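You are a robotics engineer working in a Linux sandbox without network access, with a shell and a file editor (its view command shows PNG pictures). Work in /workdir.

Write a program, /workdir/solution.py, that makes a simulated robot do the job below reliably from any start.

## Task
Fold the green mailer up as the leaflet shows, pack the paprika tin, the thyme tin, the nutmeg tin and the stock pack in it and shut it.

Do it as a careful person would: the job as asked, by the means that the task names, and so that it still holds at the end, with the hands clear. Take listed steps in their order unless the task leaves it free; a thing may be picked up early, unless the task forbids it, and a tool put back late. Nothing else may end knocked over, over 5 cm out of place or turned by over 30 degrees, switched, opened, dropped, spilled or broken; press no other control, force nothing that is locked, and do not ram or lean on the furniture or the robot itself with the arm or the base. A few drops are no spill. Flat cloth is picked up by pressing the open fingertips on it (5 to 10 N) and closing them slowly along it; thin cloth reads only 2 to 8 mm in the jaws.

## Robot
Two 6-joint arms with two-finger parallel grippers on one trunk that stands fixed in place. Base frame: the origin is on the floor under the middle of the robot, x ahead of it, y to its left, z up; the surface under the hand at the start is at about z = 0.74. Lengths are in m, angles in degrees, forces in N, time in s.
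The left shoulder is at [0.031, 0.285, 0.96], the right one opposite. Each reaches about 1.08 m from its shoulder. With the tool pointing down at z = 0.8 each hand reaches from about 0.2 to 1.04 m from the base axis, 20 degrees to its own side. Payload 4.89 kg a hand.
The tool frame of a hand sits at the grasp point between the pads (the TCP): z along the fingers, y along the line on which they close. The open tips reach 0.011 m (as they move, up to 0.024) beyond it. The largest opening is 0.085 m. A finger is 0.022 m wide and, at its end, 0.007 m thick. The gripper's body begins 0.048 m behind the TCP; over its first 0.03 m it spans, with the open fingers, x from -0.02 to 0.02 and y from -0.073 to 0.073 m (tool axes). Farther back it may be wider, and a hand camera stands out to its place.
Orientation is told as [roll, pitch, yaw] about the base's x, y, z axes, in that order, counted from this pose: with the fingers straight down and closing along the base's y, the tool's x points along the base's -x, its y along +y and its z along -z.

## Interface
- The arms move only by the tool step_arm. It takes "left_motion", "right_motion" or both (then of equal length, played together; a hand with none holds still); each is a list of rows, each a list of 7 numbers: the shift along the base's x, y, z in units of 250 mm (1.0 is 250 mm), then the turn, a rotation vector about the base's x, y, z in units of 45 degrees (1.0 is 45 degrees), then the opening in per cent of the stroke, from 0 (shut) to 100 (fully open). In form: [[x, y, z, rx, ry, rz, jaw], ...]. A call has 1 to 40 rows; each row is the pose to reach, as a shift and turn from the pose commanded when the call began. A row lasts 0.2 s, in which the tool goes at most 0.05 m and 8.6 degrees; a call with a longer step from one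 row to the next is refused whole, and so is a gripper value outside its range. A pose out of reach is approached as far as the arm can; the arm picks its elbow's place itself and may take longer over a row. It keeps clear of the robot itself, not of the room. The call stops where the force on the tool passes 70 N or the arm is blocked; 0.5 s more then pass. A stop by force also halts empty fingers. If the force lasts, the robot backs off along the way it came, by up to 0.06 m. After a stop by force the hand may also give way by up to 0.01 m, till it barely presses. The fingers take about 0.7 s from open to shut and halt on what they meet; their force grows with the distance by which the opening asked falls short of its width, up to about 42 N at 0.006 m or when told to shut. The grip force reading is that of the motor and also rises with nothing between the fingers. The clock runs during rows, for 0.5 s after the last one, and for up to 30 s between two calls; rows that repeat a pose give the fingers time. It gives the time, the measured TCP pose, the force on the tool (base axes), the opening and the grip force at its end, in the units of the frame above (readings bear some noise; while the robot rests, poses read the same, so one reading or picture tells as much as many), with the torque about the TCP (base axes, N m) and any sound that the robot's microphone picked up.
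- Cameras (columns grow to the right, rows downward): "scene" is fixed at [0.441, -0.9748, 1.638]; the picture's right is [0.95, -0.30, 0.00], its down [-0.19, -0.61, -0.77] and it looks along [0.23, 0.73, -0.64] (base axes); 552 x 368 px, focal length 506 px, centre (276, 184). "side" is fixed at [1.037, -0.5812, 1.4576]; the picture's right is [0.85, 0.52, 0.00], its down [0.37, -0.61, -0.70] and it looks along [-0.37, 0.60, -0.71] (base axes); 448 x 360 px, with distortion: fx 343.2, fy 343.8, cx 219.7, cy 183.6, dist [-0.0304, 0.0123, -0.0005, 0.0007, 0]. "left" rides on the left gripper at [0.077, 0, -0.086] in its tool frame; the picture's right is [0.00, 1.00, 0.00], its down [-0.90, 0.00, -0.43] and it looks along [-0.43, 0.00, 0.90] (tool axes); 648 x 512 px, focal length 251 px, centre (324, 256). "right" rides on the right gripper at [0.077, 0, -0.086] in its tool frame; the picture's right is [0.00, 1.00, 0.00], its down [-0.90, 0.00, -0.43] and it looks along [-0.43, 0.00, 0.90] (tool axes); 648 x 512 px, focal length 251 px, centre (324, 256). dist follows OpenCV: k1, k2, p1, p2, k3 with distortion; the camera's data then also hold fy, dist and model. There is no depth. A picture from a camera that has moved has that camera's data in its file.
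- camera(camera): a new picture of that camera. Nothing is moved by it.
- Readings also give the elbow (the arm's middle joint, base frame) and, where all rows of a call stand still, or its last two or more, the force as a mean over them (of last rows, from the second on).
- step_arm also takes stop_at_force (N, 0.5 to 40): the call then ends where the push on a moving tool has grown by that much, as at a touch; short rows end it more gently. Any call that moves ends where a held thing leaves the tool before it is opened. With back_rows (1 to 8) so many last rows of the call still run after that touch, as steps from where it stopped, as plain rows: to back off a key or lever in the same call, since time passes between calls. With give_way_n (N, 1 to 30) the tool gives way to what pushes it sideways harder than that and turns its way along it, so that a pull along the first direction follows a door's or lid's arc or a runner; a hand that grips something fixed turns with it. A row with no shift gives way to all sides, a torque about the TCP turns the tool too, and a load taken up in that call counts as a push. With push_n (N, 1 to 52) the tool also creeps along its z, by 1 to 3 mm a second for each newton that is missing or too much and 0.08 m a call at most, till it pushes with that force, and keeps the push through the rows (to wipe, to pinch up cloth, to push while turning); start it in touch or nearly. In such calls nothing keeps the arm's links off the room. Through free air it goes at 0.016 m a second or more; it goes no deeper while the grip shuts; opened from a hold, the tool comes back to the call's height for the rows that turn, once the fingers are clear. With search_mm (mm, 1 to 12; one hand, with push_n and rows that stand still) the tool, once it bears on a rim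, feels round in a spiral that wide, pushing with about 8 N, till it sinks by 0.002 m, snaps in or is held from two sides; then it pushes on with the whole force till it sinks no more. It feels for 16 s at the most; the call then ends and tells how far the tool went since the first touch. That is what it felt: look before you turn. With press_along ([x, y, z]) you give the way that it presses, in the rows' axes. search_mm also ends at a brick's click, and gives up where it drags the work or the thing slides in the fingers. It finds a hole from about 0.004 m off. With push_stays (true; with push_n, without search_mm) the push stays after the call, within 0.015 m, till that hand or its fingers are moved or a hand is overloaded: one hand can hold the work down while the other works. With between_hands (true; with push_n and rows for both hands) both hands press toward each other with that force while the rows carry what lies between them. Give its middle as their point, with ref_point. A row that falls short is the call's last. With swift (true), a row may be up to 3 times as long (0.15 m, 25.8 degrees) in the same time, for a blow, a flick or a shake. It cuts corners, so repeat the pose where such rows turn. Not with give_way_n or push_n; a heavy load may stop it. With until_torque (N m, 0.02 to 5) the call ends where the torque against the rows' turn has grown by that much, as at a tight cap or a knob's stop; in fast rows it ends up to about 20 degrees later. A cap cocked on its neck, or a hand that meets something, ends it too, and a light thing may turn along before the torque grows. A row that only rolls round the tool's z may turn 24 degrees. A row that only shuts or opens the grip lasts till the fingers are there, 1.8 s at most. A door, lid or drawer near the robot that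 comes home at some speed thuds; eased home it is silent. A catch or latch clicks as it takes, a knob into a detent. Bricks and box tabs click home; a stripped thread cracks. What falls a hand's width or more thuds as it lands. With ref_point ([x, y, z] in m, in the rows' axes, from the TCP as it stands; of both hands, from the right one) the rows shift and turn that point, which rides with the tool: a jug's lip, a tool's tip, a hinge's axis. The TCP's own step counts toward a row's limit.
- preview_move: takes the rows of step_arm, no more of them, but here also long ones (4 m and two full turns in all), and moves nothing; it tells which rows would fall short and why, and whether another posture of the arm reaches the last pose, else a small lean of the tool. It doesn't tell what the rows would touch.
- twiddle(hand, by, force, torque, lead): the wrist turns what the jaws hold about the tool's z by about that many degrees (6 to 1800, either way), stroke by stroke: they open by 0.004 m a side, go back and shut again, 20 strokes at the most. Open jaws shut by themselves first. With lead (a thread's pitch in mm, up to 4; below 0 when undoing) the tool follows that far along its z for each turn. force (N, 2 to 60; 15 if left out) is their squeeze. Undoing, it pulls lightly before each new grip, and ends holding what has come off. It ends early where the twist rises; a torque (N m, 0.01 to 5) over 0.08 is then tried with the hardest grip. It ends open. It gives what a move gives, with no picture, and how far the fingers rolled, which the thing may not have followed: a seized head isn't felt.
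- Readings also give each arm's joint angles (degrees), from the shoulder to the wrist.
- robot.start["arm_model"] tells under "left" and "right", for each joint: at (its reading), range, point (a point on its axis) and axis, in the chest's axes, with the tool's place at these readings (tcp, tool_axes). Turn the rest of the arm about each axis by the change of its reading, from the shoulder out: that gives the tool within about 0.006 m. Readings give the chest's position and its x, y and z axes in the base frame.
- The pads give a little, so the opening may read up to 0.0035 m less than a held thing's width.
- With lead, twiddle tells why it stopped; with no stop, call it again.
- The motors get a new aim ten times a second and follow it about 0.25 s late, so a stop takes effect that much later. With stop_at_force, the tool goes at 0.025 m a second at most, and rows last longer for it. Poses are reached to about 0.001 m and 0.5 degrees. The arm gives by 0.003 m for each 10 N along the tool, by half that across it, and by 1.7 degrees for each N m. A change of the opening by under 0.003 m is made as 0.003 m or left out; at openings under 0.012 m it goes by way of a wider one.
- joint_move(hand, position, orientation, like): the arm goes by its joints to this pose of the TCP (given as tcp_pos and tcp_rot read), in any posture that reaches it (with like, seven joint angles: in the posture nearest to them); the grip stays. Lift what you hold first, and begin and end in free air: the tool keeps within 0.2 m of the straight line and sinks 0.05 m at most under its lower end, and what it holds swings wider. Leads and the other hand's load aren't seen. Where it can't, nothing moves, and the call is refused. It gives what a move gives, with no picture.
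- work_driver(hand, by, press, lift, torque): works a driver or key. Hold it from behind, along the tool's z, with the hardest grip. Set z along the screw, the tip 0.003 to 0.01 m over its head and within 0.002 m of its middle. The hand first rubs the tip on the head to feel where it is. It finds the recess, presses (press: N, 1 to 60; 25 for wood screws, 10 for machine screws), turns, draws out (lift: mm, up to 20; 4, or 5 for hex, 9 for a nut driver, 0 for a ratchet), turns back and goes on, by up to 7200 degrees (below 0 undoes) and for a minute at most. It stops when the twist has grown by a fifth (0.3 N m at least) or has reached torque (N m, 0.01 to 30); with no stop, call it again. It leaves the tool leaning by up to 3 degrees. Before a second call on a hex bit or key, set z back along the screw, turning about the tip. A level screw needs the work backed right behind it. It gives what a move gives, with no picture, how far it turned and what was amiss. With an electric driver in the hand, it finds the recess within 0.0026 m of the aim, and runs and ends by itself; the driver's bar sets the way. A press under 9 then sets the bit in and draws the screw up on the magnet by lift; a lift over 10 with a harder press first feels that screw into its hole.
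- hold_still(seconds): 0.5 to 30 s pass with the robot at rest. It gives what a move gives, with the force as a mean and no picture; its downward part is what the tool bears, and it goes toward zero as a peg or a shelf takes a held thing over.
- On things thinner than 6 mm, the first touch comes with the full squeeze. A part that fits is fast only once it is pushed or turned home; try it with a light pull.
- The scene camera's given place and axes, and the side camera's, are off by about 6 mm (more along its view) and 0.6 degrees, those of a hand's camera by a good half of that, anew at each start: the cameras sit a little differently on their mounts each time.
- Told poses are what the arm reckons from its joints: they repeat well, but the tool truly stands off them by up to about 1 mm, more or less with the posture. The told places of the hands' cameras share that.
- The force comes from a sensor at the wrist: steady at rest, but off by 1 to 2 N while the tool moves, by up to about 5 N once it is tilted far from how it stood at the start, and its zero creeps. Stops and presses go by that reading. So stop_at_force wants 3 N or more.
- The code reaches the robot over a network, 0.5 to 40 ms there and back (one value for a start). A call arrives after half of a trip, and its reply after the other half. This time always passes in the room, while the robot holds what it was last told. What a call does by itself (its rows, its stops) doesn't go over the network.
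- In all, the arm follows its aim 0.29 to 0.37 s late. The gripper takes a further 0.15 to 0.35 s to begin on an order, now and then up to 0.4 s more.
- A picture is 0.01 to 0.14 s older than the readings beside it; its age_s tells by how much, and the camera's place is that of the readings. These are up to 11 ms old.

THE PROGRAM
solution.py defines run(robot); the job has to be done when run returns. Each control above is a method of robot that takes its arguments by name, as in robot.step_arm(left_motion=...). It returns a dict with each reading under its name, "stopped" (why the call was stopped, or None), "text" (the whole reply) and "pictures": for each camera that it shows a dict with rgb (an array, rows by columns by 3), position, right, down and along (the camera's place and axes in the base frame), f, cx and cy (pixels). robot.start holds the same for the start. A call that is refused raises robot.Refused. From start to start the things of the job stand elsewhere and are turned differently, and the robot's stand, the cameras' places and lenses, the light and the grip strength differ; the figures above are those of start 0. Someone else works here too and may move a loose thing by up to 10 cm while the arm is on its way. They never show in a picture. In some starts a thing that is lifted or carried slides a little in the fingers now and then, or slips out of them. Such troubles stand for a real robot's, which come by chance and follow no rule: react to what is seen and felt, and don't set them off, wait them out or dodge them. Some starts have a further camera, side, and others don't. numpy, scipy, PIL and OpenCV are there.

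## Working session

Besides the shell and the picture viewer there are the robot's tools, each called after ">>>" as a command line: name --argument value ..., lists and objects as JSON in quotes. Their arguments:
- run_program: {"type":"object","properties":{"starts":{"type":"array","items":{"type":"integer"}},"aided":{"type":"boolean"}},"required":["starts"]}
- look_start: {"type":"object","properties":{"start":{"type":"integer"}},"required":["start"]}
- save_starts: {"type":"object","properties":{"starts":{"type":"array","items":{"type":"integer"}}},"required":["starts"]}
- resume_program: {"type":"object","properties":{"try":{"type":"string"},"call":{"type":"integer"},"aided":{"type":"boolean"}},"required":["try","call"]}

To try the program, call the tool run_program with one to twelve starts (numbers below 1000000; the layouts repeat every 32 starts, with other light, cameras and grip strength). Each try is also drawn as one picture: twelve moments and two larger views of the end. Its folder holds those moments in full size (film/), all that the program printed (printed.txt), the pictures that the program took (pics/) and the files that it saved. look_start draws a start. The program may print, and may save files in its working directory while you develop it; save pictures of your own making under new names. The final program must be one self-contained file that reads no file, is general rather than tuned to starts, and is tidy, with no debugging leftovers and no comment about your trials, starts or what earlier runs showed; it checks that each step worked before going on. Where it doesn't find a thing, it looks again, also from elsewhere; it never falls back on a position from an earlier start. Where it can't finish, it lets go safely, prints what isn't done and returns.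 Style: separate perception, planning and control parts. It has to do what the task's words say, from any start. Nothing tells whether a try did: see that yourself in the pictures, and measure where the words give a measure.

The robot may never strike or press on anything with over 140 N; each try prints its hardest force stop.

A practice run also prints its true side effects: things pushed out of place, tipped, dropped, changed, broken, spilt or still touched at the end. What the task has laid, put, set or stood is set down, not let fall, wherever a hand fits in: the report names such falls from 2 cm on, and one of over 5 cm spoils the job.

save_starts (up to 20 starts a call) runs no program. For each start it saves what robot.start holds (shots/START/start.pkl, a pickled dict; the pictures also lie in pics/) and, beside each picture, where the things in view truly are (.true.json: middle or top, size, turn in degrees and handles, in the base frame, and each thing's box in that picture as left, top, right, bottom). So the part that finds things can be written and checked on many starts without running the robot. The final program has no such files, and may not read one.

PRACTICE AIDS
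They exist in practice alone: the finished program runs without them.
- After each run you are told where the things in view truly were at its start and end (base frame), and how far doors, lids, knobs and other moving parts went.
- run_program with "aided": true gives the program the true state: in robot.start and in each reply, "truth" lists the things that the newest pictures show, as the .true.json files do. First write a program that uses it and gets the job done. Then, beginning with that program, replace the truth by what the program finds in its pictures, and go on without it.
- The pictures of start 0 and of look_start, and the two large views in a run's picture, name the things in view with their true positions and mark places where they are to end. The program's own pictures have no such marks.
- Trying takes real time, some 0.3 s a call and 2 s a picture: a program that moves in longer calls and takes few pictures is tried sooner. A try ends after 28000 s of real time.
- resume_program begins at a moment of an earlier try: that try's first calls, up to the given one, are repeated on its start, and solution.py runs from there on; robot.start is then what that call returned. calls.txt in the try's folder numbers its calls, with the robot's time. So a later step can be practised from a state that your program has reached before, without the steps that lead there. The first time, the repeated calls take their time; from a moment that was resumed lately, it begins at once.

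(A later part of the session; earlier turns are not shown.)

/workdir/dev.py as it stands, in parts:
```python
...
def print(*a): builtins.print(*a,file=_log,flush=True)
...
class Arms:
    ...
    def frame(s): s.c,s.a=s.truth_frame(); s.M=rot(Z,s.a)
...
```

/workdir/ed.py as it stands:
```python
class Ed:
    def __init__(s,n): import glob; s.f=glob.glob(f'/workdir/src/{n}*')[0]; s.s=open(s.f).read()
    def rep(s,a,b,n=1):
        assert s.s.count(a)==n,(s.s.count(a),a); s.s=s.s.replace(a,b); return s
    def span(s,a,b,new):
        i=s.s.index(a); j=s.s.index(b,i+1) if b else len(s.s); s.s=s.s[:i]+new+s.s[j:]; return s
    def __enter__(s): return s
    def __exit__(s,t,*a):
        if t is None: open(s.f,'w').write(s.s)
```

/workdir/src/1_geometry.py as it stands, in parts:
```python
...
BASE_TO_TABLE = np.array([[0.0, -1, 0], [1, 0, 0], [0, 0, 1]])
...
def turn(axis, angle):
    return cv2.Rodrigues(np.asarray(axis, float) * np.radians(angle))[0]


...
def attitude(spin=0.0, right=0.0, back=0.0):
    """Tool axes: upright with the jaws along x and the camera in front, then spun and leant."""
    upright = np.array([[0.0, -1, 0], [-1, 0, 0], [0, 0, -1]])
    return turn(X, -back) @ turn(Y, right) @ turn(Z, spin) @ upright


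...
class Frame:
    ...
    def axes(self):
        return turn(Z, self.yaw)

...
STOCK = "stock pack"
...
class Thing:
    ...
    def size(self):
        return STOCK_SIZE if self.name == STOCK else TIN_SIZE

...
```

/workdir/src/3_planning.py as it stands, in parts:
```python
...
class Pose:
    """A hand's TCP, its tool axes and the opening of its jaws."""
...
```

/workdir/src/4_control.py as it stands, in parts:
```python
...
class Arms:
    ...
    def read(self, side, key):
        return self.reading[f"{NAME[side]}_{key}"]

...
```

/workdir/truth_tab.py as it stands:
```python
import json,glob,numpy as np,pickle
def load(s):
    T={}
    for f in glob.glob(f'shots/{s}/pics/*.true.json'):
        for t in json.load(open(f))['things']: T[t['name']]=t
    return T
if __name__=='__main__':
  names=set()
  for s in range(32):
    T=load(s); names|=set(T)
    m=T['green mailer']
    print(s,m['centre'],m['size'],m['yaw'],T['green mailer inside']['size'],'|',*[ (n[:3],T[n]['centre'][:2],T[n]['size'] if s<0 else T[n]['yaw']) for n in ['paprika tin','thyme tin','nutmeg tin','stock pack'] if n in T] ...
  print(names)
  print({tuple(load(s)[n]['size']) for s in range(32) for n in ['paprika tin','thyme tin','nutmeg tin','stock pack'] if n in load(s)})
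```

```bash
cd /workdir; mkdir -p keep/src050 && cp src/*.py keep/src050/ && cp solution.py keep/solution050.py; ls runs/050_start132 runs/050_start132/pics | head -60; cut -c1-400 runs/050_start132/calls.txt | tail -16
```

```text
runs/050_start132:
calls.txt
film
film.png
pics
printed.txt
solution.py

runs/050_start132/pics:
000_left.json
000_left.png
000_right.json
000_right.png
000_scene.json
000_scene.png
000_side.json
000_side.png
002_left.json
002_left.png
003_right.json
003_right.png
006_left.json
006_left.png
007_right.json
007_right.png
010_left.json
010_left.png
011_right.json
011_right.png
013_left.json
013_left.png
014_right.json
014_right.png
017_left.json
017_left.png
018_right.json
018_right.png
020_left.json
020_left.png
021_right.json
021_right.png
025_right.json
025_right.png
028_right.json
028_right.png
19 34.8 s preview_move
20 36.6 s step_arm
21 36.6 s camera
22 36.8 s preview_move
23 38.4 s step_arm
24 38.4 s camera
25 39.8 s step_arm
26 41.5 s step_arm
27 43.5 s step_arm
28 45.3 s step_arm
29 47.4 s step_arm
30 50.0 s step_arm
31 51.7 s step_arm
32 52.7 s step_arm
33 55.8 s step_arm
34 56.6 s step_arm
```

View /workdir/runs/050_start132/film.png

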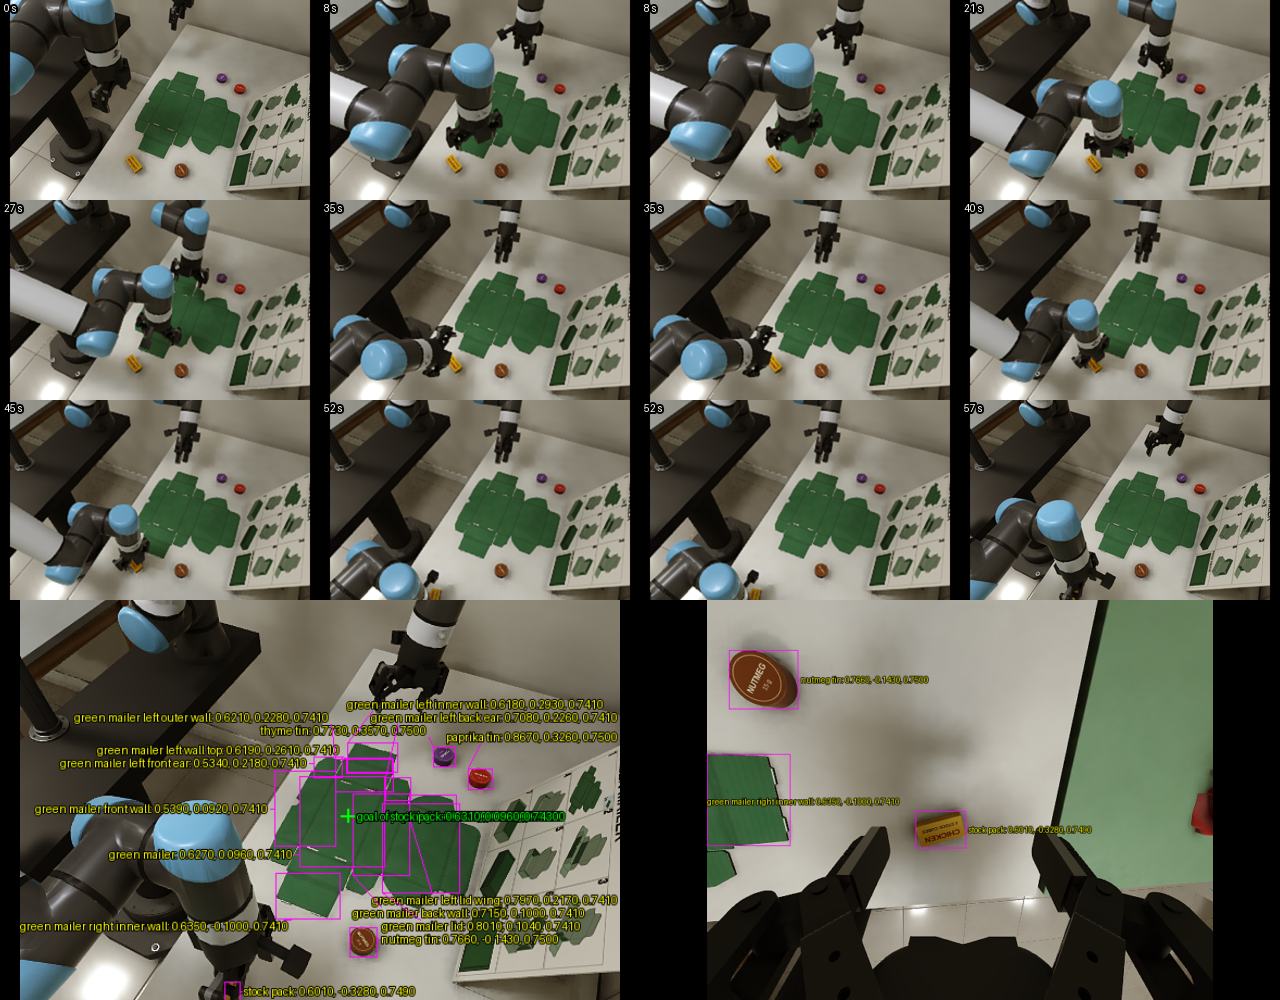

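```bash
cd /workdir && cat src/devwrap.py && cat resume.py && cat brief; cat runs/050_start132/pics/0{25,28}_right.json | head -c 1500
```

```text
# ---- dev only ----
import builtins, pickle, time, os, traceback
DEV = dict(truth=False, resume=None, stop=None, verbose=True, save=True)
_log = open('log.txt', 'w'); _t0 = time.time(); T = {}; FRESH = set(); N = [0]; SEEN = {}; PICS = {}; J = []
np.set_printoptions(precision=1, suppress=True, linewidth=200)
def log(*a): builtins.print(*a, file=_log, flush=True)
def ab(n): return ''.join(w[0] for w in n.split()).upper()
def note(r):
    if 'truth' in r:
        t = r['truth']; t = t['things'] if isinstance(t, dict) else t; FRESH.clear()
        for x in t:
            n = x['name'].replace('green mailer ', '').replace('lid wing', 'wing').replace('tuck flap', 'tuck'); T[n] = x; FRESH.add(n)
def true_mailer():
    m = T['green mailer']; c = table_point(m['centre']); a = m['yaw'] + 90; num = den = 0
    for n, k in {'left outer wall': (-103.3, 0), 'right outer wall': (103.3, 0), 'front wall': (0, -59), 'back wall': (0, 59)}.items():
        if n in FRESH:
            d = (turn(Z, a).T @ (table_point(T[n]['pivot']) - c))[:2]; num += k[0] * d[1] - k[1] * d[0]; den += k[0]**2 + k[1]**2
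    return Mailer(Frame(c[0], c[1], wrap(a + np.clip(np.degrees(num / (den + 1e4)), -.5, .5))), {n: T[n]['now'] for n in PANELS if n in T and 'now' in T[n]})
def f0(v): return ','.join('%.0f' % x for x in v)
def show(tag, sides=SIDES):
    job = J[0]; A = job.arms; fr = job.mailer.frame; s = '#%d %s t%.0f' % (N[0], tag, A.reading['time'])
    for side in sides:
        p = A.measured(side); s += ' %s(%s)F(%s)w%.0f' % (NAME[side][0], f0(fr.inward(p.point + p.axes[:, 2] * tip_reach(p.opening))), f0(fr.axes.T @ BASE_TO_TABLE @ A.read(side, 'force')), p.opening)
    if T:
        m = true_mailer(); tilt = T['green mailer']['tilt']; s += ' M(%s,%.1f)%s' % (f0(fr.inward(m.frame.origin)[:2]), wrap(m.frame.yaw - fr.yaw), ' tilt%s' % tilt if tilt else '')
        for n, v in m.folds.items():
            if abs(v - SEEN.get(n, 0)) > 2.5: SEEN[n] = v; s += ' %s=%.0f' % (ab(n), v)
    log(s)
_call = Arms.call
def call(self, control, **kw):
    r = _call(self, control, **kw); N[0] += 1; note(r)
    if control == 'camera': PICS[kw['camera']] = r['pictures'][kw['camera']]
    if r.get('heard'): log('   heard', r['heard'])
    if r.get('stopped') and 'changed by' not in r['stopped']: log('   stopped #%d' % N[0], r['stopped'][:110])
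    if control == 'preview_move' and 'short' in r['text']: log('   preview', r['text'][:120])
    return r
Arms.call = call
_move = Arms.move
def move(self, paths, *a, **kw):
    import sys; f = sys._getframe(1); 
    while f.f_code.co_name in ('run', '<genexpr>', 'perform', 'work'): f = f.f_back
    try: return _move(self, paths, *a, **kw)
    except Failure as e: log('   !!', repr(e)[:160]); raise
    finally:
        if DEV['verbose'] and f.f_code.co_name not in ('views_from', 'lift'): show(f.f_code.co_name[:9], list(paths))
Arms.move = move
_views = Job.views_from
def views_from(self, poses):
    v = _views(self, poses); LAST[:] = [{s: PICS[NAME[s]] for s in poses}]; LASTV[:] = [v]; return v
LAST = []; LASTV = []; Job.views_from = views_from
def dump(kind, **kw):
    if DEV['save']:
        pics = {s: {**p, 'rgb': cv2.imencode('.png', p['rgb'])[1]} for s, p in LAST[0].items()}
        pickle.dump(dict(pics=pics, trims=J[0].trims, T=T, fresh=set(FRESH), **kw), open('%s_%03d.pkl' % (kind, N[0]), 'wb'))
def plain(m): return (m.frame.x, m.frame.y, m.frame.yaw, dict(m.folds))
_inspect = Job.inspect
def verdict(self, ranges):
    views = LASTV[0]; fit = self.mailer
    s = 'LOOK #%d ag %.2f at(%.0f,%.0f,%.1f)' % (N[0], agreement(fit, views), fit.frame.x, fit.frame.y, fit.frame.yaw)
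    if T:
        m = true_mailer(); s += ' err(%.1f,%.1f,%.1f)' % (*m.frame.inward(fit.frame.origin)[:2], wrap(fit.frame.yaw - m.frame.yaw))
        s += ''.join(' %s=%.0f/%.0f%s' % (ab(n), fit.fold(n), m.fold(n), '' if n in FRESH else '?') for n in PANELS if n in ranges or (abs(fit.fold(n) - m.fold(n)) > 6 and n in FRESH))
    else: s += ''.join(' %s=%.0f' % (ab(n), fit.fold(n)) for n in ranges)
    log(s)
def inspect(self, ranges=None, *guesses):
    before = self.mailer; n = N[0]
    try: _inspect(self, ranges, *guesses)
    except Failure:
        log('inspect failed')
        if not DEV['truth']: raise
    finally:
        dump('look', expected=plain(before.folded(guesses[0] if guesses else {})), guesses=guesses, ranges=ranges or {}, truth=plain(true_mailer()) if T else None)
    if N[0] > n + 3: log('   looked again')
    verdict(self, ranges or {})
    if DEV['truth']: self.mailer = true_mailer()
    checkpoint(self, None)
Job.inspect = inspect
_calibrate = Job.calibrate
def calibrate(self):
    log('trims before', *self.trims.values()); _calibrate(self); verdict(self, {})
Job.calibrate = calibrate
_find = find_thing
def find_thing(name, views, xs, ys, foot=0.0):
    g = _find(name, views, xs, ys, foot); s = '  see #%d %s %s' % (N[0], name[:5], g and f0([*g.place, g.frame.yaw]) + ('' if g.sure else '?'))
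    if len(views) == 1: dump('thing' + name[0], name=name, xs=xs, ys=ys, foot=foot)
    if name in T:
        t = Thing(name, Frame(*table_point(T[name]['centre'])[:2], wrap(T[name]['yaw'] + 90, 180) if name == STOCK else 0))
        s += ' err %s' % f0([*(g.place - t.place), wrap(g.frame.yaw - t.frame.yaw, 180)]) if g else ' true %s' % f0(t.place)
        if T[name]['tilt']: s += ' tilt %s' % T[name]['tilt']
    log(s); return g
def checkpoint(job, number):
    if number is not None: STEP[0] = number
    st = dict(number=STEP[0], mailer=plain(job.mailer), edge=job.edge and (job.edge.x, job.edge.y, job.edge.yaw), trims=job.trims, T=T,
              things={k: (t.frame.x, t.frame.y, t.frame.yaw) for k, t in job.things.items()}, packed={k: (t.frame.x, t.frame.y, t.frame.yaw) for k, t in job.packed.items()})
    pickle.dump(st, open('state_%03d.pkl' % N[0], 'wb'))
STEP = [0]
def run(robot):
    first = 0; note(robot.start)
    if DEV['resume'] and robot.start['time'] > 1:
        st = pickle.loads(DEV['resume']); N[0] = DEV['call'] + 1; T.update({**st['T'], **T} if 'truth' in robot.start else {}); r = robot.hold_still(seconds=0.5)
        class Proxy:
            start = {**r, 'pictures': {n: dict(position=np.zeros(3), right=X, down=Y, along=Z, f=1, cx=1, cy=1, rgb=np.ones((20, 20, 3))) for n in ('left', 'right')}}
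            def __getattr__(self, k): return getattr(robot, k)
        job = Job(Proxy()); first = DEV.get('step', st['number']); job.mailer = Mailer(Frame(*st['mailer'][:3]), st['mailer'][3]); job.edge = Frame(*st['edge']); job.trims = st['trims']
        exec(DEV.get('then', ''), globals(), dict(job=job))
        job.things = {k: Thing(k, Frame(*v)) for k, v in st['things'].items()}; job.packed = {k: Thing(k, Frame(*v)) for k, v in st['packed'].items()}
    else: job = Job(robot)
    J.append(job)
    for number, (title, step) in enumerate(job.steps()):
        if number < first: continue
        if DEV['stop'] == number: break
        checkpoint(job, number); log('=== %d %s #%d t%.0f wall %.0f' % (number, title, N[0], job.arms.reading['time'], time.time() - _t0))
        try: step()
        except Failure as failure:
            log('FAILED', failure); print('FAILED', title, failure); job.let_go(); break
        except Exception: log(traceback.format_exc()); print('CRASH', traceback.format_exc()[-400:]); break
        if number == 0:
            m = job.mailer.frame; log('edge', job.edge, 'mailer', f0([m.x, m.y, m.yaw]), 'trims', *job.trims.values())
            if T: show('survey')
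    else: print('all done')
    log('END #%d t%.0f wall %.0f' % (N[0], job.arms.reading['time'], time.time() - _t0))
# resume.py RUN_START CALL [statements]: build a dev solution that goes on from that checkpoint
import sys,glob,subprocess
r,_,s=sys.argv[1].partition('_'); d=glob.glob('runs/%03d_start%s'%(int(r),s or '*'))[0]; c=int(sys.argv[2]); b=open(f'{d}/state_{c:03d}.pkl','rb').read()
subprocess.run(['./build','dev',f"DEV.update(resume={b!r}, call={c})",*sys.argv[3:]]); print(d.split('/')[1],c)
#!/bin/bash
# brief RUNGLOB : one screen per run
for d in runs/$1; do echo "## $d"; grep -v "^#\|see #\|left the tool\|^trims" $d/log.txt | sed 's/ at([^)]*)//; s/ wall [0-9]*$//; s/^=== \([0-9]\) .* \(#[0-9]* t[0-9]*\)/[\1 \2]/; s/np.float64//g; s/LOOK //' | cut -c1-150 | tr '\n' ';' ; echo; done
{"position": [0.5718, -0.1982, 0.9521], "right": [-0.0661, 0.9978, -0.0043], "down": [0.902, 0.0616, 0.4274], "along": [0.4267, 0.0244, -0.9041], "f": 251.0, "cx": 324.0, "cy": 256.0, "age_s": 0.11}{"position": [0.5328, -0.1595, 0.9509], "right": [0.4154, 0.9096, 0.007], "down": [0.8205, -0.378, 0.4287], "along": [0.3926, -0.1722, -0.9034], "f": 251.0, "cx": 324.0, "cy": 256.0, "age_s": 0.113}
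```

```bash
cd /workdir && ./build dev "DEV.update(stop=2)" && echo built
```

```text
built
```

>>> run_program --starts '[132]' --aided true

```text
start 132: the program ran to its end; ended at 75 s after 49 calls; force stops 0; side effects: none; picture: runs/051_start132/film.png
truly, at the start (base frame, m): green mailer middle [0.627, 0.096, 0.741], turned -88.0 degrees; paprika tin middle [0.867, 0.326, 0.75], turned 2.0 degrees; green mailer inside top [0.631, 0.096, 0.743], turned -88.0 degrees; thyme tin middle [0.773, 0.357, 0.75], turned -110.0 degrees; nutmeg tin middle [0.766, -0.143, 0.75], turned -32.0 degrees; stock pack middle [0.601, -0.192, 0.749], turned 155.0 degrees; green mailer left inner wall middle [0.618, 0.293, 0.741], turned to 0.0 degrees (shut 90.0, open 0.0); green mailer left wall top middle [0.619, 0.261, 0.741], turned to 0.0 degrees (shut 90.0, open 0.0); green mailer left front ear middle [0.534, 0.218, 0.741], turned to -0.0 degrees (shut 90.0, open 0.0); green mailer left outer wall middle [0.621, 0.228, 0.741], turned to -0.0 degrees (shut 90.0, open 0.0); green mailer right inner wall middle [0.635, -0.1, 0.741], turned to 0.0 degrees (shut 90.0, open 0.0); green mailer left back ear middle [0.708, 0.226, 0.741], turned to 0.0 degrees (shut 90.0, open 0.0); green mailer right front ear middle [0.545, -0.034, 0.741], turned to -0.0 degrees (shut 90.0, open 0.0); green mailer right wall top middle [0.634, -0.069, 0.741], turned to 0.0 degrees (shut 90.0, open 0.0); green mailer right outer wall middle [0.632, -0.036, 0.741], turned to -0.0 degrees (shut 90.0, open 0.0); green mailer front wall middle [0.539, 0.092, 0.741], turned to 0.0 degrees (shut 90.0, open 0.0)
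truly, at the end (base frame, m): green mailer middle [0.627, 0.096, 0.741], turned -88.0 degrees; paprika tin middle [0.867, 0.326, 0.75], turned 2.0 degrees; green mailer inside top [0.631, 0.096, 0.743], turned -88.0 degrees; thyme tin middle [0.773, 0.357, 0.75], turned -110.0 degrees; nutmeg tin middle [0.763, -0.374, 0.75], turned -32.0 degrees; stock pack middle [0.601, -0.374, 0.749], turned 90.0 degrees; green mailer left outer wall middle [0.621, 0.228, 0.741], turned to -0.0 degrees (shut 90.0, open 0.0); green mailer left wall top middle [0.619, 0.261, 0.741], turned to 0.0 degrees (shut 90.0, open 0.0); green mailer left inner wall middle [0.618, 0.293, 0.741], turned to 0.0 degrees (shut 90.0, open 0.0); green mailer left front ear middle [0.534, 0.218, 0.741], turned to -0.0 degrees (shut 90.0, open 0.0); green mailer left back ear middle [0.708, 0.226, 0.741], turned to 0.0 degrees (shut 90.0, open 0.0); green mailer right inner wall middle [0.635, -0.1, 0.741], turned to 0.0 degrees (shut 90.0, open 0.0); green mailer right wall top middle [0.634, -0.069, 0.741], turned to 0.0 degrees (shut 90.0, open 0.0); green mailer front wall middle [0.539, 0.092, 0.741], turned to 0.0 degrees (shut 90.0, open 0.0); green mailer right outer wall middle [0.632, -0.036, 0.741], turned to -0.0 degrees (shut 90.0, open 0.0); green mailer back wall middle [0.715, 0.1, 0.741], turned to -0.0 degrees (shut 90.0, open 0.0)
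truly, parts that move: green mailer left inner wall turns from 90 (shut) to 0 (open) degrees: 0 at the start, 0 to 0 on the way, 0 at the end; green mailer left wall top turns from 90 (shut) to 0 (open) degrees: 0 at the start, 0 to 0 on the way, 0 at the end; green mailer left front ear turns from 90 (shut) to 0 (open) degrees: -0 at the start, -0 to -0 on the way, -0 at the end; green mailer left outer wall turns from 90 (shut) to 0 (open) degrees: -0 at the start, -0 to -0 on the way, -0 at the end; green mailer right inner wall turns from 90 (shut) to 0 (open) degrees: 0 at the start, 0 to 0 on the way, 0 at the end; green mailer left back ear turns from 90 (shut) to 0 (open) degrees: 0 at the start, 0 to 0 on the way, 0 at the end; green mailer right front ear turns from 90 (shut) to 0 (open) degrees: -0 at the start, -0 to -0 on the way, -0 at the end; green mailer right wall top turns from 90 (shut) to 0 (open) degrees: 0 at the start, 0 to 0 on the way, 0 at the end
```

```bash
cd /workdir && cat runs/051_start132/log.txt | cut -c1-200; cat mock.py
```

```text
=== 0 find the mailer and the things #0 t0 wall 0
trims before [ 0.1 -0.7  9.1  0.4  0.2 -0.3] [-3.   4.8  3.8  0.2 -0.4  0.3]
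LOOK #18 ag 0.93 at(-97,627,2.6) err(-0.7,0.0,0.2)
  see #18 papri -327,869,0 err -1,2,0
  see #18 thyme -357,775,0 err 0,2,0
  see #18 nutme 142,768,0 err -1,2,0
  see #18 stock 199,648,85? err 7,47,20
edge Frame(x=np.float64(15.0), y=np.float64(461.0), yaw=np.float64(0.0)) mailer -97,627,3 trims [-0.4 -0.6 10.3  0.5  0.2 -0.2] [-1.5  3.9  3.9  0.4 -0.4  0.4]
#18 survey t28 l(-134,-14,150)F(-1,1,-1)w85 r(295,-34,151)F(1,2,0)w85 M(1,-0,-0.2)
=== 1 make room on the table #18 t28 wall 40
  see #21 stock 191,603,66 err -1,2,1
  see #24 stock 191,601,65 err -1,0,0
#25 grip t37 r(286,-38,33)F(-1,-0,1)w56 M(1,-0,-0.2)
#26 grip t39 r(286,-38,11)F(0,-0,0)w56 M(1,-0,-0.2)
#27 grip t41 r(285,-38,8)F(-1,-0,1)w32 M(1,-0,-0.2)
#28 grip t43 r(285,-38,12)F(-0,0,1)w56 M(1,-0,-0.2)
#29 grip t44 r(285,-38,8)F(-0,-0,1)w31 M(1,-0,-0.2)
#30 deliver t47 r(470,-48,22)F(0,-1,-0)w31 M(1,-0,-0.2)
#31 deliver t49 r(470,-46,8)F(0,-0,2)w31 M(1,-0,-0.2)
#32 deliver t51 r(470,-46,9)F(0,-0,1)w38 M(1,-0,-0.2)
#33 deliver t52 r(469,-47,73)F(-1,-1,0)w38 M(1,-0,-0.2)
  see #36 nutme 142,769,0 err -1,3,0
#37 grip t56 r(245,132,35)F(-1,-0,1)w72 M(1,-0,-0.2)
#38 grip t58 r(245,132,14)F(0,0,1)w72 M(1,-0,-0.2)
#39 grip t60 r(245,132,8)F(0,-0,0)w48 M(1,-0,-0.2)
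#40 deliver t62 r(478,118,22)F(0,1,1)w48 M(1,-0,-0.2)
#41 deliver t64 r(477,118,8)F(0,0,1)w48 M(1,-0,-0.2)
#42 deliver t66 r(477,118,10)F(0,0,0)w54 M(1,-0,-0.2)
#43 deliver t67 r(478,118,75)F(-0,-0,-0)w54 M(1,-0,-0.2)
  see #46 papri -326,869,0 err -0,2,0
  see #46 thyme -356,775,0 err 1,2,0
  see #46 nutme 372,762,0 err -2,-1,0
  see #46 stock 372,602,-1 err -2,1,-1
LOOK #49 ag 0.92 at(-97,627,2.6) err(-0.8,0.3,0.2)
END #49 t75 wall 89
"""Kinematic dry run of the program: reach, self collision, hand against hand, hand against table."""
import sys,pickle,time,inspect as I
exec(''.join(open(f'src/{n}.py').read() for n in ('1_geometry','2_perception','3_planning','4_control')))
import model as M
from truth_tab import load
np.set_printoptions(precision=0,suppress=True,linewidth=170)
EDGES=[507,607,558,461,458,602,509,508,553,509,559,461,460,555,509,554,502,560,462,460,603,559,458,556,511,555,507,508,608,557,556,558]
B=BASE_TO_TABLE
class Robot:
    class Refused(Exception): pass
    def __init__(s,n):
        s.start=pickle.load(open(f'shots/{n}/start.pkl','rb')); s.log=[]; s.t=0; s.calls=0
        s.p={h:np.array(s.start[h+'_tcp_pos'])*1000 for h in ('left','right')}; s.w={h:85 for h in s.p}
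        s.R={h:Rotation.from_euler('xyz',s.start[h+'_tcp_rot'],degrees=True).as_matrix()*(-1,1,-1) for h in s.p}
        s.q={h:np.array(s.start[h+'_joint angles']) for h in s.p}
    def reply(s):
        s.calls+=1; r={'stopped':None,'text':'','heard':'click, click' if s.where().count('roll_side_wall') and s.w['left']+s.w['right']==0 else ''}
        for h in s.p:
            r[h+'_tcp_pos']=s.p[h]/1000; r[h+'_tcp_rot']=Rotation.from_matrix(s.R[h]*(-1,1,-1)).as_euler('xyz',degrees=True); r[h+'_width']=s.w[h]/1000; r[h+'_gripper_force']=15
        return r
    def where(s): return '/'.join([f.function for f in I.stack(0)[::-1] if f.function in vars(Job) or f.function.startswith('fold_')])
    def poses(s,h,rows): return [(s.p[h]+np.array(r[:3])*250,Rotation.from_rotvec(np.array(r[3:6])*45,degrees=True).as_matrix()@s.R[h],r[6]*.85) for r in rows]
    def step_arm(s,left_motion=None,right_motion=None,**kw):
        P={h:s.poses(h,m) for h,m in (('left',left_motion),('right',right_motion)) if m}; n=len(next(iter(P.values()))); assert 1<=n<=40; w=s.where()
        for i in range(n):
            for h in P:
                p,R,j=P[h][i]; d=np.linalg.norm(p-s.p[h]); assert d<=50 and np.degrees(Rotation.from_matrix(R@s.R[h].T).magnitude())<=8.6 and 0<=j<=85.0001
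                s.p[h],s.R[h],s.w[h]=p,R,j
            s.t+=max(.2,d/25) if 'stop_at_force' in kw else .2
            s.log.append((w,s.calls,tuple(P),dict(s.p),dict(s.R),dict(s.w),JOB.mailer,dict(JOB.things),set(JOB.packed)))
        s.t+=.5; return s.reply()
    def preview_move(s,left_motion=None,right_motion=None):
        h='left' if left_motion else 'right'; ok=True
        for p,R,j in s.poses(h,left_motion or right_motion):
            q,e=M.ik(h,p,R,s.q[h]); ok&=e<1
        return {'text':'every row is in reach' if ok else 'would fall short'}
    def hold_still(s,seconds): s.t+=seconds; return s.reply()
    def camera(s,camera): s.t+=0; s.pics=getattr(s,'pics',0)+1; return {'pictures':{camera:None}}
def dry(n,collide):
    global JOB,View,find_thing
    T=load(n); r=Robot(n); View=lambda *a:None; JOB=job=Job(r); m=T['green mailer']
    def survey():
        job.table_views(0); job.table_views(1)
        job.mailer=Mailer(Frame(*table_point(m['centre'])[:2],wrap(m['yaw']+90))); job.edge=Frame(15,EDGES[n],0)
        job.things={k:Thing(k,Frame(*table_point(T[k]['centre'])[:2],wrap(T[k]['yaw']+90,180) if k==STOCK else 0)) for k in COLOURS}
        for k in (3,4,5,0): job.close_views(k)
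    def insp(ranges=None,expected=None,*more):
        job.mailer=job.mailer.folded(expected or {}); job.views_from({side:job.lookout(side) for side in SIDES})
    def inside(side,names):
        job.views_from({side:inside_lookout().on(job.mailer.frame)})
        for k,p in zip(list(COLOURS)[:2]+[list(COLOURS)[3],STOCK],((-58,24),(57,-16),(-14,-16),(21,32))):
            if k in names: job.packed[k]=Thing(k,Frame(*p))
    job.survey=survey; job.inspect=insp; job.look_inside=inside; find_thing=lambda name,*a:job.things[name]
    ts=[]
    for title,step in job.steps(): step(); ts.append(round(r.t))
    print(f'== {n} edge {EDGES[n]} calls {r.calls} pics {r.pics} t',ts,{k[:3]:t.place for k,t in job.things.items()})
    q=dict(r.q); bad={}; ext=0; arms={}
    def note(k,w,v,info):
        if (k,w) not in bad or v>bad[k,w][0]: bad[k,w]=(v,info)
    for i,(w,c,hs,p,R,j,ml,things,packed) in enumerate(r.log):
        last=i+1==len(r.log) or r.log[i+1][1]!=c
        if i%3 and not last: continue
        for h in hs:
            q[h],e=M.ik(h,p[h],R[h],q[h]); pts=M.fk(h,q[h])[2]; info=(h,c,ml.frame.inward(table_point(p[h]/1000)),q[h])
            if e>1: note('reach',w,e,info)
            if q[h][3]>154: note('elbow',w,q[h][3],info)
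            d=np.hypot(pts[5][0]-30,pts[5][2]-960)
            if q[h][1]>48 and q[h][0]>28 and pts[5][2]<880 or q[h][1]<-50: note('beam',w,240-d,info)
            rg=np.array(M.AM[h]['range']); o=np.maximum(rg[:,0]-q[h],q[h]-rg[:,1]); o[2]=-99
            if o.max()>-5: note('joint%d'%o.argmax(),w,o.max(),info)
            if abs(q[h][5])<12 or abs(q[h][5])>168: note('singular',w,1,info)
            arms[h]={**M.place(M.gripper(j[h]),p[h],R[h]),**M.arm(h,q[h])}
            if h=='left':
                x=max(max(v[:,1].max() for v in arms[h].values()),pts[3][1]+60)
                if x>570: note('left extent',w,x,info)
            for k,v in arms[h].items():
                on=v[v[:,0]>EDGES[n]]
                if len(on) and on[:,2].min()<743 and not w.endswith("holding") and not k.startswith('pad'): note('table',w,743-on[:,2].min(),(k,*info))
            if collide:
                tp={k:t.corners()@B+740*Z for k,t in things.items() if k not in packed}
                if not any(x in w for x in('take','deliver','grip','pack/')):
                    for d,a,b in M.near(arms[h],tp,8)[:1]: note('thing',w,8-d,(d,a,b,*info))
        if collide and len(arms)==2:
            for d,a,b in M.near(arms['left'],arms['right'],15)[:1]: note('hands',w,15-d,(d,a,b,c))
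    for (k,w),(v,info) in bad.items(): print('  ',k,w,round(v,1),*info)
    return r
if __name__=='__main__':
    for n in sys.argv[2:]: dry(int(n),sys.argv[1]=='c')
```

```bash
cd /workdir && cat > solution.py <<'E'
def run(robot):
    print(robot.start["stopped"])
    print(robot.start["text"][:1500])
E
```

```text
(no output)
```

>>> resume_program --try "050_start132" --call 33

```text
start 132: the program ran to its end; ended at 56 s after 0 calls; force stops 0; side effects: none; picture: runs/052_start132/film.png
truly, at the start (base frame, m): green mailer middle [0.627, 0.096, 0.741], turned -88.0 degrees; paprika tin middle [0.867, 0.326, 0.75], turned 2.0 degrees; green mailer inside top [0.631, 0.096, 0.743], turned -88.0 degrees; thyme tin middle [0.773, 0.357, 0.75], turned -110.0 degrees; nutmeg tin middle [0.766, -0.143, 0.75], turned -32.0 degrees; stock pack middle [0.601, -0.192, 0.749], turned 155.0 degrees; green mailer left inner wall middle [0.618, 0.293, 0.741], turned to 0.0 degrees (shut 90.0, open 0.0); green mailer left wall top middle [0.619, 0.261, 0.741], turned to 0.0 degrees (shut 90.0, open 0.0); green mailer left front ear middle [0.534, 0.218, 0.741], turned to -0.0 degrees (shut 90.0, open 0.0); green mailer left outer wall middle [0.621, 0.228, 0.741], turned to -0.0 degrees (shut 90.0, open 0.0); green mailer right inner wall middle [0.635, -0.1, 0.741], turned to 0.0 degrees (shut 90.0, open 0.0); green mailer left back ear middle [0.708, 0.226, 0.741], turned to 0.0 degrees (shut 90.0, open 0.0); green mailer right front ear middle [0.545, -0.034, 0.741], turned to -0.0 degrees (shut 90.0, open 0.0); green mailer right wall top middle [0.634, -0.069, 0.741], turned to 0.0 degrees (shut 90.0, open 0.0); green mailer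 right outer wall middle [0.632, -0.036, 0.741], turned to -0.0 degrees (shut 90.0, open 0.0); green mailer front wall middle [0.539, 0.092, 0.741], turned to 0.0 degrees (shut 90.0, open 0.0)
truly, at the end (base frame, m): green mailer middle [0.627, 0.096, 0.741], turned -88.0 degrees; paprika tin middle [0.867, 0.326, 0.75], turned 2.0 degrees; green mailer inside top [0.631, 0.096, 0.743], turned -88.0 degrees; thyme tin middle [0.773, 0.357, 0.75], turned -110.0 degrees; nutmeg tin middle [0.766, -0.143, 0.75], turned -32.0 degrees; stock pack middle [0.601, -0.328, 0.749], turned 106.0 degrees; green mailer left back ear middle [0.708, 0.226, 0.741], turned to 0.0 degrees (shut 90.0, open 0.0); green mailer left wall top middle [0.619, 0.261, 0.741], turned to 0.0 degrees (shut 90.0, open 0.0); green mailer left outer wall middle [0.621, 0.228, 0.741], turned to -0.0 degrees (shut 90.0, open 0.0); green mailer left inner wall middle [0.618, 0.293, 0.741], turned to 0.0 degrees (shut 90.0, open 0.0); green mailer left lid wing middle [0.797, 0.217, 0.741], turned to 0.0 degrees (shut 90.0, open 0.0); green mailer left front ear middle [0.534, 0.218, 0.741], turned to -0.0 degrees (shut 90.0, open 0.0); green mailer back wall middle [0.715, 0.1, 0.741], turned to -0.0 degrees (shut 90.0, open 0.0); green mailer right inner wall middle [0.635, -0.1, 0.741], turned to 0.0 degrees (shut 90.0, open 0.0); green mailer lid middle [0.801, 0.104, 0.741], turned to -0.0 degrees (shut 90.0, open 0.0); green mailer front wall middle [0.539, 0.092, 0.741], turned to 0.0 degrees (shut 90.0, open 0.0)
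truly, parts that move: green mailer left inner wall turns from 90 (shut) to 0 (open) degrees: 0 at the start, 0 to 0 on the way, 0 at the end; green mailer left wall top turns from 90 (shut) to 0 (open) degrees: 0 at the start, 0 to 0 on the way, 0 at the end; green mailer left front ear turns from 90 (shut) to 0 (open) degrees: -0 at the start, -0 to -0 on the way, -0 at the end; green mailer left outer wall turns from 90 (shut) to 0 (open) degrees: -0 at the start, -0 to -0 on the way, -0 at the end; green mailer right inner wall turns from 90 (shut) to 0 (open) degrees: 0 at the start, 0 to 0 on the way, 0 at the end; green mailer left back ear turns from 90 (shut) to 0 (open) degrees: 0 at the start, 0 to 0 on the way, 0 at the end; green mailer right front ear turns from 90 (shut) to 0 (open) degrees: -0 at the start, -0 to -0 on the way, -0 at the end; green mailer right wall top turns from 90 (shut) to 0 (open) degrees: 0 at the start, 0 to 0 on the way, 0 at the end
None
time: 55.8
left_tcp_pos: [0.67, 0.2519, 0.9519]
left_tcp_rot: [-11.2, -0.4, -49.1]
left_force: [-0.2, -0.5, 0.5]
left_ft_torque: [0.06, -0.05, 0.0]
left_width: 0.0851
left_gripper_force: 0.0
left_joint angles: [0.2, 25.1, 0.0, 86.1, 102.9, 82.3, -49.5]
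left_elbow: [0.2399, 0.4121, 1.3451]
right_tcp_pos: [0.6635, -0.324, 0.9153]
right_tcp_rot: [9.9, 9.1, -175.0]
right_force: [-1.1, -1.0, 0.3]
right_ft_torque: [0.12, -0.12, 0.05]
right_width: 0.0851
right_gripper_force: 0.1
right_joint angles: [0.0, 19.8, 0.0, 105.5, 135.2, 99.1, 175.1]
right_elbow: [0.2039, -0.413, 1.36]
right hand out of reach, approached as far as the arm can: row 12 (row 12: joint 6 at its end (1 is at the shoulder); short by 0.009 m and 7.0 degrees)
left joints allow a turn about the tool's z of: [120.0, -220.0]
right joints allow a turn about the tool's z of: [0.0, -350.0]
chest position: [0.0001, 0.0002, 0.96]
chest axes: [[1.0, 0.0, 0.0], [0.0, 1.0, 0.0], [0.0, 0.0, 1.0]]
```

>>> resume_program --try "050_start132" --call 30

```text
start 132: the program ran to its end; ended at 50 s after 0 calls; force stops 0; side effects: none; picture: runs/053_start132/film.png
truly, at the start (base frame, m): green mailer middle [0.627, 0.096, 0.741], turned -88.0 degrees; paprika tin middle [0.867, 0.326, 0.75], turned 2.0 degrees; green mailer inside top [0.631, 0.096, 0.743], turned -88.0 degrees; thyme tin middle [0.773, 0.357, 0.75], turned -110.0 degrees; nutmeg tin middle [0.766, -0.143, 0.75], turned -32.0 degrees; stock pack middle [0.601, -0.192, 0.749], turned 155.0 degrees; green mailer left inner wall middle [0.618, 0.293, 0.741], turned to 0.0 degrees (shut 90.0, open 0.0); green mailer left wall top middle [0.619, 0.261, 0.741], turned to 0.0 degrees (shut 90.0, open 0.0); green mailer left front ear middle [0.534, 0.218, 0.741], turned to -0.0 degrees (shut 90.0, open 0.0); green mailer left outer wall middle [0.621, 0.228, 0.741], turned to -0.0 degrees (shut 90.0, open 0.0); green mailer right inner wall middle [0.635, -0.1, 0.741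], turned to 0.0 degrees (shut 90.0, open 0.0); green mailer left back ear middle [0.708, 0.226, 0.741], turned to 0.0 degrees (shut 90.0, open 0.0); green mailer right front ear middle [0.545, -0.034, 0.741], turned to -0.0 degrees (shut 90.0, open 0.0); green mailer right wall top middle [0.634, -0.069, 0.741], turned to 0.0 degrees (shut 90.0, open 0.0); green mailer right outer wall middle [0.632, -0.036, 0.741], turned to -0.0 degrees (shut 90.0, open 0.0); green mailer front wall middle [0.539, 0.092, 0.741], turned to 0.0 degrees (shut 90.0, open 0.0)
truly, at the end (base frame, m): green mailer middle [0.627, 0.096, 0.741], turned -88.0 degrees; paprika tin middle [0.867, 0.326, 0.75], turned 2.0 degrees; green mailer inside top [0.631, 0.096, 0.743], turned -88.0 degrees; thyme tin middle [0.773, 0.357, 0.75], turned -110.0 degrees; nutmeg tin middle [0.766, -0.143, 0.75], turned -32.0 degrees; stock pack middle [0.601, -0.328, 0.749], turned 106.0 degrees; green mailer left outer wall middle [0.621, 0.228, 0.741], turned to -0.0 degrees (shut 90.0, open 0.0); green mailer left wall top middle [0.619, 0.261, 0.741], turned to 0.0 degrees (shut 90.0, open 0.0); green mailer left inner wall middle [0.618, 0.293, 0.741], turned to 0.0 degrees (shut 90.0, open 0.0); green mailer left front ear middle [0.534, 0.218, 0.741], turned to -0.0 degrees (shut 90.0, open 0.0); green mailer left back ear middle [0.708, 0.226, 0.741], turned to 0.0 degrees (shut 90.0, open 0.0); green mailer front wall middle [0.539, 0.092, 0.741], turned to 0.0 degrees (shut 90.0, open 0.0); green mailer back wall middle [0.715, 0.1, 0.741], turned to -0.0 degrees (shut 90.0, open 0.0); green mailer left lid wing middle [0.797, 0.217, 0.741], turned to 0.0 degrees (shut 90.0, open 0.0); green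 mailer right inner wall middle [0.635, -0.1, 0.741], turned to 0.0 degrees (shut 90.0, open 0.0); green mailer lid middle [0.801, 0.104, 0.741], turned to -0.0 degrees (shut 90.0, open 0.0)
truly, parts that move: green mailer left inner wall turns from 90 (shut) to 0 (open) degrees: 0 at the start, 0 to 0 on the way, 0 at the end; green mailer left wall top turns from 90 (shut) to 0 (open) degrees: 0 at the start, 0 to 0 on the way, 0 at the end; green mailer left front ear turns from 90 (shut) to 0 (open) degrees: -0 at the start, -0 to -0 on the way, -0 at the end; green mailer left outer wall turns from 90 (shut) to 0 (open) degrees: -0 at the start, -0 to -0 on the way, -0 at the end; green mailer right inner wall turns from 90 (shut) to 0 (open) degrees: 0 at the start, 0 to 0 on the way, 0 at the end; green mailer left back ear turns from 90 (shut) to 0 (open) degrees: 0 at the start, 0 to 0 on the way, 0 at the end; green mailer right front ear turns from 90 (shut) to 0 (open) degrees: -0 at the start, -0 to -0 on the way, -0 at the end; green mailer right wall top turns from 90 (shut) to 0 (open) degrees: 0 at the start, 0 to 0 on the way, 0 at the end
stopped in row 11 (right hand): the held thing left the tool; the commanded pose is now the measured one
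time: 50.0
left_tcp_pos: [0.6052, 0.236, 0.8993]
left_tcp_rot: [-35.3, -8.0, -0.3]
left_force: [1.3, 0.7, -0.5]
left_ft_torque: [-0.12, 0.16, -0.14]
left_width: 0.0851
left_gripper_force: 0.0
left_joint angles: [-10.1, 16.6, 0.0, 117.5, 134.7, 53.9, -12.8]
left_elbow: [0.1809, 0.4341, 1.3671]
right_tcp_pos: [0.6008, -0.3761, 0.7852]
right_tcp_rot: [-0.3, 0.1, -90.1]
right_force: [-0.2, -0.3, 0.9]
right_ft_torque: [0.04, -0.03, 0.01]
right_width: 0.0259
right_gripper_force: 0.1
right_joint angles: [-9.6, 26.6, 0.0, 116.2, 142.5, 90.0, 80.4]
right_elbow: [0.2489, -0.445, 1.34]
right joints allow a turn about the tool's z of: [90.0, -250.0]
chest position: [0.0001, 0.0001, 0.96]
chest axes: [[1.0, -0.0001, -0.0001], [0.0001, 1.0, 0.0001], [0.0001, -0.0001, 1.0]]
stopped in row 11 (right hand): the held thing left the tool; the commanded pose is now the measured one
```

>>> resume_program --try "050_start132" --call 32

```text
start 132: the program ran to its end; ended at 53 s after 0 calls; force stops 0; side effects: none; picture: runs/054_start132/film.png
truly, at the start (base frame, m): green mailer middle [0.627, 0.096, 0.741], turned -88.0 degrees; paprika tin middle [0.867, 0.326, 0.75], turned 2.0 degrees; green mailer inside top [0.631, 0.096, 0.743], turned -88.0 degrees; thyme tin middle [0.773, 0.357, 0.75], turned -110.0 degrees; nutmeg tin middle [0.766, -0.143, 0.75], turned -32.0 degrees; stock pack middle [0.601, -0.192, 0.749], turned 155.0 degrees; green mailer left inner wall middle [0.618, 0.293, 0.741], turned to 0.0 degrees (shut 90.0, open 0.0); green mailer left wall top middle [0.619, 0.261, 0.741], turned to 0.0 degrees (shut 90.0, open 0.0); green mailer left front ear middle [0.534, 0.218, 0.741], turned to -0.0 degrees (shut 90.0, open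 0.0); green mailer left outer wall middle [0.621, 0.228, 0.741], turned to -0.0 degrees (shut 90.0, open 0.0); green mailer right inner wall middle [0.635, -0.1, 0.741], turned to 0.0 degrees (shut 90.0, open 0.0); green mailer left back ear middle [0.708, 0.226, 0.741], turned to 0.0 degrees (shut 90.0, open 0.0); green mailer right front ear middle [0.545, -0.034, 0.741], turned to -0.0 degrees (shut 90.0, open 0.0); green mailer right wall top middle [0.634, -0.069, 0.741], turned to 0.0 degrees (shut 90.0, open 0.0); green mailer right outer wall middle [0.632, -0.036, 0.741], turned to -0.0 degrees (shut 90.0, open 0.0); green mailer front wall middle [0.539, 0.092, 0.741], turned to 0.0 degrees (shut 90.0, open 0.0)
truly, at the end (base frame, m): green mailer middle [0.627, 0.096, 0.741], turned -88.0 degrees; paprika tin middle [0.867, 0.326, 0.75], turned 2.0 degrees; green mailer inside top [0.631, 0.096, 0.743], turned -88.0 degrees; thyme tin middle [0.773, 0.357, 0.75], turned -110.0 degrees; nutmeg tin middle [0.766, -0.143, 0.75], turned -32.0 degrees; stock pack middle [0.6, -0.374, 0.749], turned 90.0 degrees; green mailer left outer wall middle [0.621, 0.228, 0.741], turned to -0.0 degrees (shut 90.0, open 0.0); green mailer left wall top middle [0.619, 0.261, 0.741], turned to 0.0 degrees (shut 90.0, open 0.0); green mailer left inner wall middle [0.618, 0.293, 0.741], turned to 0.0 degrees (shut 90.0, open 0.0); green mailer left front ear middle [0.534, 0.218, 0.741], turned to -0.0 degrees (shut 90.0, open 0.0); green mailer left back ear middle [0.708, 0.226, 0.741], turned to 0.0 degrees (shut 90.0, open 0.0); green mailer front wall middle [0.539, 0.092, 0.741], turned to 0.0 degrees (shut 90.0, open 0.0); green mailer back wall middle [0.715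, 0.1, 0.741], turned to -0.0 degrees (shut 90.0, open 0.0); green mailer left lid wing middle [0.797, 0.217, 0.741], turned to 0.0 degrees (shut 90.0, open 0.0); green mailer lid middle [0.801, 0.104, 0.741], turned to -0.0 degrees (shut 90.0, open 0.0); green mailer right inner wall middle [0.635, -0.1, 0.741], turned to 0.0 degrees (shut 90.0, open 0.0)
truly, parts that move: green mailer left inner wall turns from 90 (shut) to 0 (open) degrees: 0 at the start, 0 to 0 on the way, 0 at the end; green mailer left wall top turns from 90 (shut) to 0 (open) degrees: 0 at the start, 0 to 0 on the way, 0 at the end; green mailer left front ear turns from 90 (shut) to 0 (open) degrees: -0 at the start, -0 to -0 on the way, -0 at the end; green mailer left outer wall turns from 90 (shut) to 0 (open) degrees: -0 at the start, -0 to -0 on the way, -0 at the end; green mailer right inner wall turns from 90 (shut) to 0 (open) degrees: 0 at the start, 0 to 0 on the way, 0 at the end; green mailer left back ear turns from 90 (shut) to 0 (open) degrees: 0 at the start, 0 to 0 on the way, 0 at the end; green mailer right front ear turns from 90 (shut) to 0 (open) degrees: -0 at the start, -0 to -0 on the way, -0 at the end; green mailer right wall top turns from 90 (shut) to 0 (open) degrees: 0 at the start, 0 to 0 on the way, 0 at the end
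None
time: 52.9
left_tcp_pos: [0.6052, 0.2361, 0.8993]
left_tcp_rot: [-35.3, -8.0, -0.3]
left_force: [1.4, 0.7, -0.7]
left_ft_torque: [-0.15, 0.16, -0.15]
left_width: 0.0851
left_gripper_force: 0.0
left_joint angles: [-10.1, 16.6, 0.0, 117.5, 134.7, 53.9, -12.8]
left_elbow: [0.1809, 0.4341, 1.3671]
right_tcp_pos: [0.6006, -0.3751, 0.8348]
right_tcp_rot: [-0.1, -0.4, -90.1]
right_force: [-0.6, 0.3, 0.3]
right_ft_torque: [-0.03, -0.09, -0.01]
right_width: 0.0384
right_gripper_force: 0.1
right_joint angles: [-9.3, 20.9, 0.0, 114.6, 135.5, 90.4, 80.7]
right_elbow: [0.2109, -0.438, 1.357]
right joints allow a turn about the tool's z of: [90.0, -250.0]
chest position: [0.0001, 0.0002, 0.96]
chest axes: [[1.0, 0.0, 0.0], [0.0, 1.0, 0.0], [0.0, 0.0, 1.0]]
```

```bash
cd /workdir && python3 - <<'E'
from ed import Ed
with Ed(3) as e:
    e.rep('''def rows_along(aims, paths, step, swing):''','''def turn_between(start, end):
    """The rotation vector from one attitude to another, by the way round that does not wind the wrist up."""
    quaternions = (Rotation.from_matrix(axes @ attitude().T).as_quat() for axes in (start, end))
    first, second = (quaternion * np.copysign(1, quaternion[3]) for quaternion in quaternions)
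    axis = first[3] * second[:3] - second[3] * first[:3] + np.cross(first[:3], second[:3])
    sine = np.linalg.norm(axis)
    return 2 * np.degrees(np.arctan2(sine, first @ second)) * axis / max(sine, 1e-12)


def rows_along(aims, paths, step, swing):''')
    e.rep('''        turns = {side: Rotation.from_matrix(goals[side].axes @ last[side].axes.T).as_rotvec() for side in paths}
''','''        turns = {side: turn_between(last[side].axes, goals[side].axes) for side in paths}
''')
    e.rep('''*(np.degrees(np.linalg.norm(angle)) / swing for angle in turns.values()))))''','''*(np.linalg.norm(angle) / swing for angle in turns.values()))))''')
    e.rep('''        rows += [{side: Pose(last[side].point + share * shifts[side],
                             Rotation.from_rotvec(share * turns[side]).as_matrix() @ last[side].axes,
''','''        rows += [{side: Pose(last[side].point + share * shifts[side], turn(turns[side], share) @ last[side].axes,
''')
    e.rep('''def carry_path(''','''def parking_grasp(thing, grasp):
    """The grasp, turned so that the stock pack comes to lie along x."""
    if thing.name != STOCK:
        return grasp
    return replace(grasp, spin=0.0 if grasp.width == thing.size[0] else np.copysign(90, grasp.spin))


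def carry_path(''')
with Ed(4) as e:
    e.rep('''            spin = Rotation.from_matrix(pose.axes @ aim.axes.T).as_rotvec(degrees=True) @ BASE_TO_TABLE
''','''            spin = turn_between(aim.axes, pose.axes) @ BASE_TO_TABLE
''')
    e.rep('''        turned = replace(grasp, spin=grasp.spin - thing.frame.yaw if name == STOCK else grasp.spin)
''','''        turned = parking_grasp(thing, grasp)
''')
    e.rep('''        rows = [{side: pose} for pose in poses]
        return "fall short"''','''        rows = rows_along(self.aims, {side: poses}, 1000, 90)
        return "fall short"''')
E
./build dev "
def run(robot):
    job = Job(robot); J.append(job); A = job.arms
    for a, b in ((-90, 90), (100, -100), (-105, 102)):
        A.move({s: [tip((s * 300, 600, 200), attitude(s * a), OPEN)] for s in SIDES})
        print([A.reaches(s, [tip((s * 270, 730, 250), attitude(s * b, -s * 20), OPEN)]) for s in SIDES], end=' ')
        A.move({s: [tip((s * 270, 730, 250), attitude(s * b, -s * 20), OPEN)] for s in SIDES})
        print(a, b, [A.read(s, 'tcp_rot') for s in SIDES], [A.read(s, 'joint angles')[6] for s in SIDES])
"
python3 - <<'E'
exec(''.join(open(f'/workdir/src/{n}.py').read() for n in ('1_geometry','2_perception','3_planning')))
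r=np.random.default_rng(0); worst=0; n=0
for _ in range(3000):
    a,b=(attitude(r.uniform(-110,110),r.uniform(-90,90),r.uniform(-30,30)) for _ in 'ab')
    v=turn_between(a,b); worst=max(worst,np.abs(turn(v,1)@a-b).max()); n+=np.linalg.norm(v)>180
print(worst,n,turn_between(attitude(-90),attitude(90)),turn_between(attitude(90),attitude(-90)),turn_between(attitude(5),attitude(5)))
E
```

```text
1.3322676295501878e-15 130 [  0.   0. 180.] [   0.    0. -180.] [0. 0. 0.]
```

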